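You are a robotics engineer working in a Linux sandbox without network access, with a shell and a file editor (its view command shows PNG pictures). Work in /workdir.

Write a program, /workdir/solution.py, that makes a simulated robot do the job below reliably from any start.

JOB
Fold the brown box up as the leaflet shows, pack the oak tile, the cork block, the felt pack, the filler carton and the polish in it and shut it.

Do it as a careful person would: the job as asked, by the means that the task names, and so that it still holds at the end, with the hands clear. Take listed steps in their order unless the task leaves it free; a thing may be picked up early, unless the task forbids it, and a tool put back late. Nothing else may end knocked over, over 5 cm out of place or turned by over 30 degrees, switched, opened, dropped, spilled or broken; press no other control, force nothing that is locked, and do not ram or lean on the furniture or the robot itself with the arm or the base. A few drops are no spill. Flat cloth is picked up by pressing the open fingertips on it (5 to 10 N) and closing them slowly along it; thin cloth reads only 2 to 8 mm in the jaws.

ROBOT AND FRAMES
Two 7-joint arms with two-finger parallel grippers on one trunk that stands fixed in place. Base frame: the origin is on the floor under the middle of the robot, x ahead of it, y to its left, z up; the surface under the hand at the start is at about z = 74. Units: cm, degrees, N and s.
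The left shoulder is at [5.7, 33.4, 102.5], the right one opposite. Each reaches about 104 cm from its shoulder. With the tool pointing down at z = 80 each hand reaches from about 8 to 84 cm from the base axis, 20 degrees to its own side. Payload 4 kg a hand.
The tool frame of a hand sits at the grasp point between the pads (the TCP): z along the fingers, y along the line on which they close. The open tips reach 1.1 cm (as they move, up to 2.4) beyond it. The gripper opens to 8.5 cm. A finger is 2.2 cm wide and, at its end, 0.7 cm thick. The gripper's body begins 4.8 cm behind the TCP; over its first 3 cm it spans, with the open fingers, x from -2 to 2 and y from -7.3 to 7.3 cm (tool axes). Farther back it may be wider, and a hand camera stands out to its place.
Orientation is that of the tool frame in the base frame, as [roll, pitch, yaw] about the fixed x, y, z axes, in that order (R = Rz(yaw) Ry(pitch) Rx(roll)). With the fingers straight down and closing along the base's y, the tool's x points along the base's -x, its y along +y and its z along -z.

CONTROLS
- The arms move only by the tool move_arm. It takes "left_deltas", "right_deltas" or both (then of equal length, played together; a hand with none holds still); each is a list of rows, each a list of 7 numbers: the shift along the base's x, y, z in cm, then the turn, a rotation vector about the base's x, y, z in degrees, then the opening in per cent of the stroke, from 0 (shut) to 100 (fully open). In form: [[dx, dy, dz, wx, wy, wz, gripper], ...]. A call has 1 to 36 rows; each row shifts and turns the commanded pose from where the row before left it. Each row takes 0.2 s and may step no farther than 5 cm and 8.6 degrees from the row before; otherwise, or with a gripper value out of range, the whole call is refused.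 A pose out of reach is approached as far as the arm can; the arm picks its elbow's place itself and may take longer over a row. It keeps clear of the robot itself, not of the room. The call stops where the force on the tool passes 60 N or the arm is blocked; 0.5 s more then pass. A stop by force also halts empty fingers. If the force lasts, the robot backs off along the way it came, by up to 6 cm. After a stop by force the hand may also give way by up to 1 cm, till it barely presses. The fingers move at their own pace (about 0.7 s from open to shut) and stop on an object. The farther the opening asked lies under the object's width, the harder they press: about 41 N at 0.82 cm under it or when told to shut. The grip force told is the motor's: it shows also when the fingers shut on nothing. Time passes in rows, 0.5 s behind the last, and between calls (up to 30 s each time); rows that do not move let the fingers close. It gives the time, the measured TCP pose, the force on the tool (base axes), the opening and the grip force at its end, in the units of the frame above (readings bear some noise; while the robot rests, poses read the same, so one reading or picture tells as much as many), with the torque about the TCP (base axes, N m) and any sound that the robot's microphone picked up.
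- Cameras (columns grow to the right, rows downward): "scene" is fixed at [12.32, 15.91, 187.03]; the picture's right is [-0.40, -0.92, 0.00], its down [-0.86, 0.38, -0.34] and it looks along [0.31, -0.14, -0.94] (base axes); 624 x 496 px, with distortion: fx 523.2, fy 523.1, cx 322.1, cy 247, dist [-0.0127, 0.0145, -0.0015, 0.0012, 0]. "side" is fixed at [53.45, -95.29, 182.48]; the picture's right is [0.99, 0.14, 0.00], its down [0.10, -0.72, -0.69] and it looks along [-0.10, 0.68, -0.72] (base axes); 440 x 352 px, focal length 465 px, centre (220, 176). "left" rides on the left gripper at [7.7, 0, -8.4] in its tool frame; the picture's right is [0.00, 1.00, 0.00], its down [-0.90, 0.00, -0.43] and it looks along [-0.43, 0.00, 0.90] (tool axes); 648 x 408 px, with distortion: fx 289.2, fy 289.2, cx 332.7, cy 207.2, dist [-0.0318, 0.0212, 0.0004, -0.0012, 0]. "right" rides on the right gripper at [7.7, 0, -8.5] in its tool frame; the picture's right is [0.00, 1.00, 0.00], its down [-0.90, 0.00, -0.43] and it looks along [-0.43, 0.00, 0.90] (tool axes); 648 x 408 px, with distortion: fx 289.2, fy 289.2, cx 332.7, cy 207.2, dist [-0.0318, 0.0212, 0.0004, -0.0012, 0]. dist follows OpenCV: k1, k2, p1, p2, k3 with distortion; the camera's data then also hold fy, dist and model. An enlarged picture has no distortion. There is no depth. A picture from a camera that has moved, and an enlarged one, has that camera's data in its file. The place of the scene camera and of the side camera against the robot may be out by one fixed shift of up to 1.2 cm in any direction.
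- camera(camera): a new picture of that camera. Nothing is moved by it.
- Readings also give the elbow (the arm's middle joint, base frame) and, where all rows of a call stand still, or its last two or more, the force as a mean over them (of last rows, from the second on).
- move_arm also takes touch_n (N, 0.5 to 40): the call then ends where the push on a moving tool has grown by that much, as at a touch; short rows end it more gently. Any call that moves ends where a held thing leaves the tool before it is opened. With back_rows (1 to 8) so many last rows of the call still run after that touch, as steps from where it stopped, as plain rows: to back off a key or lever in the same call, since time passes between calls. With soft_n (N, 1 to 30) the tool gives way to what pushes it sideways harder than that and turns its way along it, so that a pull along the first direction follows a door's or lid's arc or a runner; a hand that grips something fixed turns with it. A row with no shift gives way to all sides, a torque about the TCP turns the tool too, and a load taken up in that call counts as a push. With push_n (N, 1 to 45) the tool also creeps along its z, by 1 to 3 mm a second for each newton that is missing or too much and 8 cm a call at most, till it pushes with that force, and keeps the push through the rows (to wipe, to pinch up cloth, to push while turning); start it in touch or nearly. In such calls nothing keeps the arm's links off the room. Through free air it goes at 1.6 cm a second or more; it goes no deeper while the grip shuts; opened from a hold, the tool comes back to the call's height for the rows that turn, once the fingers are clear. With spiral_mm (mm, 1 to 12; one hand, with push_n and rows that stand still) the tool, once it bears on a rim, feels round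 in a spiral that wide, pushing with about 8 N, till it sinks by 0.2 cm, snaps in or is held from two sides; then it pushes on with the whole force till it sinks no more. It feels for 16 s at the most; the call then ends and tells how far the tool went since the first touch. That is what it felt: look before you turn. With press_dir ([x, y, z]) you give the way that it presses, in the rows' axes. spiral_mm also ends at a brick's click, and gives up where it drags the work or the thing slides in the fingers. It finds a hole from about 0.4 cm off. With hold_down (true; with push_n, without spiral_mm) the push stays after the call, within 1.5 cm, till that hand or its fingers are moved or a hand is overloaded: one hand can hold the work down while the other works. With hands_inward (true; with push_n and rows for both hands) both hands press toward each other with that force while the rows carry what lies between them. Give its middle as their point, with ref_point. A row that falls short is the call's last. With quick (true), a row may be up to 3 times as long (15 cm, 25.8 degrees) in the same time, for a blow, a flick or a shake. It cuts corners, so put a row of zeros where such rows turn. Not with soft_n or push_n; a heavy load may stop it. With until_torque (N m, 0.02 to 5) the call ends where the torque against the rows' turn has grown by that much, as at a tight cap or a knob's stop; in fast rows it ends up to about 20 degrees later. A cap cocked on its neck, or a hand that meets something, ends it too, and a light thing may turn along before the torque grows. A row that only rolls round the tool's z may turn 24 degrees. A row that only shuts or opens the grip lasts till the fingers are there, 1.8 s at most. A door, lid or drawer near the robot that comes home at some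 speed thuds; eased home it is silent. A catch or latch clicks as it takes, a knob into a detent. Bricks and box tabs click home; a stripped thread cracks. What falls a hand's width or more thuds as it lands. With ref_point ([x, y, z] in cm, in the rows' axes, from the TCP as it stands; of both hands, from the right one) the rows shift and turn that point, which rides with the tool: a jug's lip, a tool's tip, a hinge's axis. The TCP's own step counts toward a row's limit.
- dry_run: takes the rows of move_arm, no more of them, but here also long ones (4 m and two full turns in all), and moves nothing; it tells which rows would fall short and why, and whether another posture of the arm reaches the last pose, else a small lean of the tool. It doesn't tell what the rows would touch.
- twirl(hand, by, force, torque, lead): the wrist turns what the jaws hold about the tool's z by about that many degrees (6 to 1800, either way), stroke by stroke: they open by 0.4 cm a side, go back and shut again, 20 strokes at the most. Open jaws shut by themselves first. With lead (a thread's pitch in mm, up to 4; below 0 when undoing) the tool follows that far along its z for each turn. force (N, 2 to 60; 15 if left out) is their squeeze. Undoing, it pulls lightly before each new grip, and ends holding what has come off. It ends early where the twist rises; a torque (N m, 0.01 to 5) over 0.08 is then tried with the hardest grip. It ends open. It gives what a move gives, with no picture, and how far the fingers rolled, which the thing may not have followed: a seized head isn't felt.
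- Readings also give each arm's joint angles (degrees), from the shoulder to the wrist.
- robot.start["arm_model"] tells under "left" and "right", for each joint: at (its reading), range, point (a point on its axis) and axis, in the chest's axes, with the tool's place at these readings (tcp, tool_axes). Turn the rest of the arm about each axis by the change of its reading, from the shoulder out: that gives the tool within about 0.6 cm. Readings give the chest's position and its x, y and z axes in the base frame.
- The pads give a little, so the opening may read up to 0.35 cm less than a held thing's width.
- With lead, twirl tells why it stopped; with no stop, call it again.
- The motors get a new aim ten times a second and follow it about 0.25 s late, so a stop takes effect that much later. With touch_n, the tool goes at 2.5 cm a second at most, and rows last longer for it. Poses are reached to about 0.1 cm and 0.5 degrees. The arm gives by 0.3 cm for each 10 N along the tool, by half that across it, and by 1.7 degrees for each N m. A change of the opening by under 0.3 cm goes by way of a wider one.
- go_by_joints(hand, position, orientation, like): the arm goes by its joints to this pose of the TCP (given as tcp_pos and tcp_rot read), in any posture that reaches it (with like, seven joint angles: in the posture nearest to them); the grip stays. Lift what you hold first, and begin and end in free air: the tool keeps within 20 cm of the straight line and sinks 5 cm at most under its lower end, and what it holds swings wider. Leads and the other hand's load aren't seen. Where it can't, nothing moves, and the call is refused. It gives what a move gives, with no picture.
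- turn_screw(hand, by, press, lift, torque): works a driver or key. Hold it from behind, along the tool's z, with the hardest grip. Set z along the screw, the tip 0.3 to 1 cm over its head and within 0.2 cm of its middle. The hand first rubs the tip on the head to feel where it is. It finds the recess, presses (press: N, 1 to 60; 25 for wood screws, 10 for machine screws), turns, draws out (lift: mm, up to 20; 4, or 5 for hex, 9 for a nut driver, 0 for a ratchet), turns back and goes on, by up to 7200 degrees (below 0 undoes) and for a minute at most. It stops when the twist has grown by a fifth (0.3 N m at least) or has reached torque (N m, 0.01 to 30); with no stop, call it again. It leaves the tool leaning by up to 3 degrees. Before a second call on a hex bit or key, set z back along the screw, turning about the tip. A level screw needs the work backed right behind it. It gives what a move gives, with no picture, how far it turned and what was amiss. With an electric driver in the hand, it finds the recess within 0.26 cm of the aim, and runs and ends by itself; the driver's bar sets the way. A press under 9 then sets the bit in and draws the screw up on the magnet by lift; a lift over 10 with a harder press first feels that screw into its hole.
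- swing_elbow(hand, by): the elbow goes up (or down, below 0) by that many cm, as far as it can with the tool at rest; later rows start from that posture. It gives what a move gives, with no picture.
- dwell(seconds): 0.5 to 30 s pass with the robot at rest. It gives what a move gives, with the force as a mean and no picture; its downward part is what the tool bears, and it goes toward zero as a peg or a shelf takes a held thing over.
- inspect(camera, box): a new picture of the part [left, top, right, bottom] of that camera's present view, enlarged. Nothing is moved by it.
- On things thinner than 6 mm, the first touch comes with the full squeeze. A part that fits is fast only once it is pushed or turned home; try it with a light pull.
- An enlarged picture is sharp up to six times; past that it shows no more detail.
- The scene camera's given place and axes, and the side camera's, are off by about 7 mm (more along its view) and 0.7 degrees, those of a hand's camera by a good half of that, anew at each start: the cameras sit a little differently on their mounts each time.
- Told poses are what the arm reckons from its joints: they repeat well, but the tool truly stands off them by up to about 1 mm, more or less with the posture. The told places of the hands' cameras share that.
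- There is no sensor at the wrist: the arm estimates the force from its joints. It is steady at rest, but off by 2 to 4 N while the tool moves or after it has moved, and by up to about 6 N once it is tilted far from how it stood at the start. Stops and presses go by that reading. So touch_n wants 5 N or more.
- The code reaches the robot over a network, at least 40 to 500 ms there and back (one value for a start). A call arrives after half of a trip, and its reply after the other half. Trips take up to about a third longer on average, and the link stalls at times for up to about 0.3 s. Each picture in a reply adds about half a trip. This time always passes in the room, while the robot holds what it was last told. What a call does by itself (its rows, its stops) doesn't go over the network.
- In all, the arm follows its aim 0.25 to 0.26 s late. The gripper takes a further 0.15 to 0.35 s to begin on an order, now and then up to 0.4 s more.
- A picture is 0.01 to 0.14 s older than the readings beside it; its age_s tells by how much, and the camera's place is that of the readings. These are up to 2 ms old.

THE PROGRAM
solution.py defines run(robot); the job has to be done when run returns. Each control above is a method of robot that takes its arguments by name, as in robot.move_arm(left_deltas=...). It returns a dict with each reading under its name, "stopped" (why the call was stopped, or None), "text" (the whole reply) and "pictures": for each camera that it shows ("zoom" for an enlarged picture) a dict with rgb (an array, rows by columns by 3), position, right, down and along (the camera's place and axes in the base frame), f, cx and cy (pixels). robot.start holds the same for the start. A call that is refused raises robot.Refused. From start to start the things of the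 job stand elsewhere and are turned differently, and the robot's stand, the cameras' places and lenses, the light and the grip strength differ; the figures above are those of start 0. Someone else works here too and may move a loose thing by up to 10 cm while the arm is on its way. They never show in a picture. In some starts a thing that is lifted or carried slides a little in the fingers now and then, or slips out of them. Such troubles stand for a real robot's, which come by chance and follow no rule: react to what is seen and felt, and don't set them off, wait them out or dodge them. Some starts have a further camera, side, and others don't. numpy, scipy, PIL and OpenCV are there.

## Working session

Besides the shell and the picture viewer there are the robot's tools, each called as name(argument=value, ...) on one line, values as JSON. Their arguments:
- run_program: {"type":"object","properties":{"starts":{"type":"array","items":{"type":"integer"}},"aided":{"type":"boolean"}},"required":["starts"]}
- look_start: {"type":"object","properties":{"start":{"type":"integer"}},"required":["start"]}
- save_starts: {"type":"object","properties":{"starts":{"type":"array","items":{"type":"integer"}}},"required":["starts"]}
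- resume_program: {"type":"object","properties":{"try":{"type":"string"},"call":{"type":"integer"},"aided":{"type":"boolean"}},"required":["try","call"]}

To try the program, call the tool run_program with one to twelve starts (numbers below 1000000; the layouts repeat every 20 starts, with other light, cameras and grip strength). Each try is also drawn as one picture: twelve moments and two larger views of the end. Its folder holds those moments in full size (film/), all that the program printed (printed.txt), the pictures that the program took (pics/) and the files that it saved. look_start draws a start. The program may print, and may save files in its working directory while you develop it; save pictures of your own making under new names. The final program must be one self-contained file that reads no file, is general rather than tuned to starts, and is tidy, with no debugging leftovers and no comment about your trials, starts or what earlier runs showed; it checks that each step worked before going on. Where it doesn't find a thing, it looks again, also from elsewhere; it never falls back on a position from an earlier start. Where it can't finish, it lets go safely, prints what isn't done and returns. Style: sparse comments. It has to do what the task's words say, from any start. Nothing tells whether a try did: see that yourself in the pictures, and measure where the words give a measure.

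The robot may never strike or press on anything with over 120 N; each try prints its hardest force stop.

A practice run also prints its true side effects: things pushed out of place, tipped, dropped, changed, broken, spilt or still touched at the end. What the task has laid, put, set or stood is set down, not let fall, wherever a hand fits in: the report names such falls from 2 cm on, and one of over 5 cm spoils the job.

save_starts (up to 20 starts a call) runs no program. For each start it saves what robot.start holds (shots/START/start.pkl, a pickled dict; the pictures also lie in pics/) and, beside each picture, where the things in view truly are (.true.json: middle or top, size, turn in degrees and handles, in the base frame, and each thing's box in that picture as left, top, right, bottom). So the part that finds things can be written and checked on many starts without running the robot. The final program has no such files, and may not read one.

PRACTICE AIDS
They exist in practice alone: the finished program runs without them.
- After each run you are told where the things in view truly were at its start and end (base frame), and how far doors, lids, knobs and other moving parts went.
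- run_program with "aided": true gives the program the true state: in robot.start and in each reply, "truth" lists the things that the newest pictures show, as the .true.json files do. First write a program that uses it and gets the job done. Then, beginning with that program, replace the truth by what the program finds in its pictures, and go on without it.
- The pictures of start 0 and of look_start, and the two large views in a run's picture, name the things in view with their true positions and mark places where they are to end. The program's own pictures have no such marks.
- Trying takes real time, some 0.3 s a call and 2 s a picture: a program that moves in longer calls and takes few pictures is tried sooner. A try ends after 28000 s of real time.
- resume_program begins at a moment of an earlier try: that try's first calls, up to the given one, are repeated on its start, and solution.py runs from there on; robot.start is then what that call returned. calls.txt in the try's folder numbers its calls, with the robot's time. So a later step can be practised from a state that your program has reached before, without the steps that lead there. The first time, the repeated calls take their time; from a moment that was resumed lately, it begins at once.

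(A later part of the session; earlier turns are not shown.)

View /workdir/my/m.png

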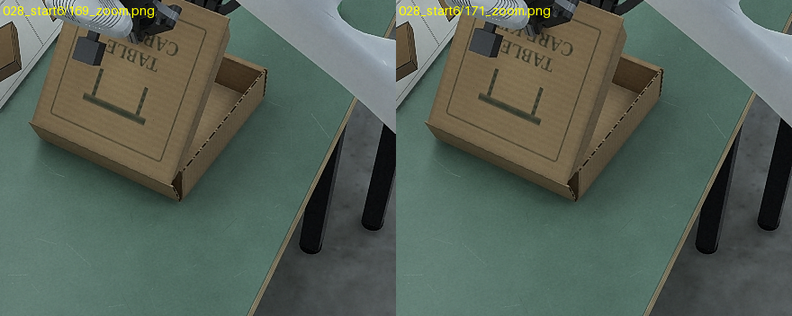

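```bash
cd /workdir && ls && cat lib.py
```

```text
dev.py
e1.py
e2.py
fake.py
fitk.py
job.py
last.py
lib.py
mk.py
mont.py
my
pics
rep.py
runs
shots
solution.py
start0
util.py
vis.py
import itertools

import cv2
import numpy as np
from scipy.optimize import least_squares
from scipy.spatial.transform import Rotation as Rot

HANDS = ('left', 'right')
OTHER = {'left': 'right', 'right': 'left'}
OUTWARD = {'left': 1.0, 'right': -1.0}
U, V, UP = np.eye(3)

TIP = 2.4
TIP_TO_WRIST = 33.4
UPPER_ARM, FOREARM = 42.1, 31.4
REACH = 71.0
SWIVEL = 32.0
JOINT_STIFFNESS, TOOL_STIFFNESS = 1000.0, 30.0
PAD = np.array([[x, y, 0.0] for x in (-1.1, 1.1) for y in (-0.72, 0.72)])
# Spheres round the shut hand: place from the finger tips in tool axes, and radius.
HAND_SHAPE = np.array([[0, 0, -1.3, 1.4], [0, 0, -3.5, 1.9], [0, 1.6, -6, 2.2], [0, -1.6, -6, 2.2], [0, 4, -9, 2.5],
                       [0, -4, -9, 2.5], [0, 0, -11, 4], [7.7, 0, -11.5, 2.6], [0, 0, -16, 4.4], [5.5, 2.8, -18.5, 2.8],
                       [5.5, -2.8, -18.5, 2.8], [0, 0, -22, 4.6], [0, 0, -28, 4.8], [0, 0, -33.4, 5.8]])


class Trouble(Exception):
    pass


def turn(vec):
    return Rot.from_rotvec(np.asarray(vec, float), degrees=True).as_matrix()


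def rotvec(R):
    return Rot.from_matrix(R).as_rotvec(degrees=True)


def unit(v):
    return np.asarray(v, float) / np.linalg.norm(v)


def rotvec_between(a, b):
    axis = np.cross(a, b)
    size = np.linalg.norm(axis)
    return axis * np.degrees(np.arctan2(size, a @ b)) / max(size, 1e-12)


def cos(deg):
    return np.cos(np.radians(deg))


def sin(deg):
    return np.sin(np.radians(deg))


def heading(deg):
    return np.array([cos(deg), sin(deg), 0.0])


def bearing(v):
    return np.degrees(np.arctan2(v[1], v[0]))


def attitude(cam, lean=(0.0, 0.0)):
    """Fingers down, the camera toward the heading cam, the wrist leaning by the level vector lean (degrees)."""
    x = heading(cam)
    return turn([-lean[1], lean[0], 0]) @ np.column_stack([x, np.cross(x, UP), -UP])


class Arm:
    def __init__(self, model, chest, axes):
        axes = np.array(axes, float).T
        self.at = np.array(model['at'], float)
        self.lo, self.hi = np.array(model['range'], float).T
        self.point = np.array(model['point']) @ axes.T + chest
        self.axis = np.array([unit(axes @ a) for a in model['axis']])
        self.tcp = axes @ model['tcp'] + chest
        self.tool = Rot.from_matrix(axes @ np.array(model['tool_axes']).T).as_matrix()
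        self.shoulder = np.append(self.point[0][:2], self.point[1][2])
        self.side = np.sign(self.shoulder[1])

    def forward(self, q):
        R, t = np.eye(3), np.zeros(3)
        points, axes = [], []
        for a, c, step in zip(self.axis, self.point, turn(self.axis * (q - self.at)[:, None])):
            points.append(R @ c + t)
            axes.append(R @ a)
            t = t + R @ (c - step @ c)
            R = R @ step
        return R @ self.tcp + t, R @ self.tool, np.array(points), np.array(axes)

    def compliance(self, q):
        """How far the finger tips give, in cm per newton."""
        p, R, points, axes = self.forward(q)
        J = np.cross(axes, p + TIP * R[:, 2] - points)[:4]
        return J.T @ J / (100 * JOINT_STIFFNESS) + np.eye(3) / TOOL_STIFFNESS

    def elbow_axes(self, wrist):
        line = unit(wrist - self.shoulder)
        out = unit([-line[1], line[0], 0])
        return line, np.cross(line, out), self.side * out

    def swivel(self, q):
        """The elbow's angle round the line from shoulder to wrist: 0 is up, outward is positive."""
        points = self.forward(q)[2]
        _, up, out = self.elbow_axes(points[5])
        return bearing([(points[3] - self.shoulder) @ up, (points[3] - self.shoulder) @ out])

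    def sketch(self, tip, R, swivel=SWIVEL):
        """Stretch, wrist bend, wrist roll and enclosing spheres of the arm at a pose."""
        z = R[:, 2]
        wrist = tip - TIP_TO_WRIST * z
        stretch = np.linalg.norm(wrist - self.shoulder)
        line, up, out = self.elbow_axes(wrist)
        along = min((stretch ** 2 + UPPER_ARM ** 2 - FOREARM ** 2) / (2 * stretch), UPPER_ARM)
        elbow = self.shoulder + along * line + np.sqrt(UPPER_ARM ** 2 - along ** 2) * (cos(swivel) * up + sin(swivel) * out)
        fore = unit(wrist - elbow)
        bend = np.degrees(np.arccos(np.clip(fore @ z, -1, 1)))
        roll = -bearing(fore @ R)
        links = [elbow + s * (end - elbow) for end in (wrist, self.shoulder) for s in (0.0, 0.25, 0.5, 0.75)]
        centres = np.vstack([tip + HAND_SHAPE[:, :3] @ R.T, links])
        return stretch, bend, roll, np.column_stack([centres, np.append(HAND_SHAPE[:, 3], [5.8] * len(links))])

    def solve(self, p, R, swivel, q):
        q = np.array(q, float)
        for _ in range(60):
            t, T, points, axes = self.forward(q)
            err = np.append(p - t, 20 * np.radians(rotvec(R @ T.T)))
            now = self.swivel(q)
            if np.linalg.norm(err) < 0.1 and abs(swivel - now) < 2:
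                q = (q + 180) % 360 - 180
                return q if np.all((q > self.lo) & (q < self.hi)) else None
            J = np.vstack([np.cross(axes, t - points).T, 20 * axes.T])
            dq = np.degrees(J.T @ np.linalg.solve(J @ J.T + 0.5 * np.eye(6), err))
            null = np.linalg.svd(J)[2][-1]
            slope = self.swivel(q + null) - now
            dq += null * np.clip((swivel - now) * slope / (slope ** 2 + 0.002), -15, 15)
            q += dq * min(1.0, 35 / np.abs(dq).max())
        return None


def gap(a, b):
    return (np.linalg.norm(a[:, None, :3] - b[None, :, :3], axis=2) - a[:, None, 3] - b[None, :, 3]).min()


class Rig:
    """Both hands, moved by the point of their shut finger tips in the frame of the box."""

    def __init__(self, robot):
        self.robot = robot
        self.last = start = robot.start
        self.arm = {h: Arm(start['arm_model'][h], np.array(start['chest position']), start['chest axes']) for h in HANDS}
        self.aim = {h: self.measured(h) for h in HANDS}
        self.grip = {h: 100.0 for h in HANDS}
        self.origin = np.array([0.0, 0.0, 74.0])
        self.axes = np.eye(3)
        self.heard = ''

    def measured(self, hand):
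        return (np.array(self.last[hand + '_tcp_pos'], float),
                Rot.from_euler('xyz', self.last[hand + '_tcp_rot'], degrees=True).as_matrix())

    def joints(self, hand):
        return np.array(self.last[hand + '_joint angles'], float)

    def to_base(self, p):
        return self.origin + np.asarray(p, float) @ self.axes.T

    def to_box(self, p):
        return (np.asarray(p, float) - self.origin) @ self.axes

    def tip(self, hand):
        p, R = self.measured(hand)
        return self.to_box(p + TIP * R[:, 2])

    def aimed(self, hand):
        p, R = self.aim[hand]
        return self.to_box(p + TIP * R[:, 2])

    def att(self, hand):
        return self.axes.T @ self.aim[hand][1]

    def force(self, hand):
        return np.array(self.last[hand + '_wrist_force'], float) @ self.axes

    def give(self, hand):
        return self.axes.T @ self.arm[hand].compliance(self.joints(hand)) @ self.axes

    def sketch(self, hand, tip, A):
        return self.arm[hand].sketch(self.to_base(tip), self.axes @ A)

    def move(self, ways, step=3.0, rest=0, **options):
        """Runs each hand through its waypoints (tip, attitude, opening), of which the last two may be left out."""
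        rows = {h: [] for h in ways}
        now = {h: self.aim[h] + (self.grip[h],) for h in ways}
        for i in range(max(map(len, ways.values())) + rest):
            legs, n = {}, 1
            for h, way in ways.items():
                point = way[min(i, len(way) - 1)]
                tip, A, grip = ((point if isinstance(point, tuple) else (point,)) + (None, None))[:3]
                p0, R0, grip0 = now[h]
                R = R0 if A is None else self.axes @ A
                now[h] = (self.to_base(tip) - TIP * R[:, 2], R, grip0 if grip is None else float(grip))
                shift, spin = now[h][0] - p0, rotvec(R @ R0.T)
                rolls = np.linalg.norm(shift) + np.linalg.norm(np.cross(spin, R[:, 2])) < 1e-6
                n = max(n, int(np.ceil(max(np.linalg.norm(shift) / step, np.linalg.norm(spin) / (23.0 if rolls else 8.0)))))
                legs[h] = np.append(shift, spin)
            for h in ways:
                rows[h] += [(legs[h] / n).round(6).tolist() + [now[h][2]]] * n
        for k in range(0, len(rows[next(iter(ways))]), 36):
            part = {h: rows[h][k:k + 36] for h in ways}
            self.last = self.robot.move_arm(**{h + '_deltas': part[h] for h in ways}, **options)
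            self.grip.update({h: part[h][-1][6] for h in ways})
            if self.last['stopped'] or any('out of reach' in key for key in self.last):
                self.aim.update({h: self.measured(h) for h in (HANDS if self.last['stopped'] else ways)})
                return False
        self.aim.update({h: now[h][:2] for h in ways})
        return True

    def set_elbow(self, hand, swivel=SWIVEL):
        """Swings the elbow round in stages, so that the tool hardly leaves its place."""
        arm, (p, R) = self.arm[hand], self.aim[hand]
        angles = Rot.from_matrix(R).as_euler('xyz', degrees=True)
        now = arm.swivel(self.joints(hand))
        for stage in np.linspace(now, swivel, int(abs(swivel - now) / 36) + 2)[1:]:
            like = arm.solve(p, R, stage, self.joints(hand))
            if like is None:
                continue
            try:
                self.last = self.robot.go_by_joints(hand=hand, position=p.tolist(), orientation=angles.tolist(), like=like.tolist())
            except self.robot.Refused:
                return
```

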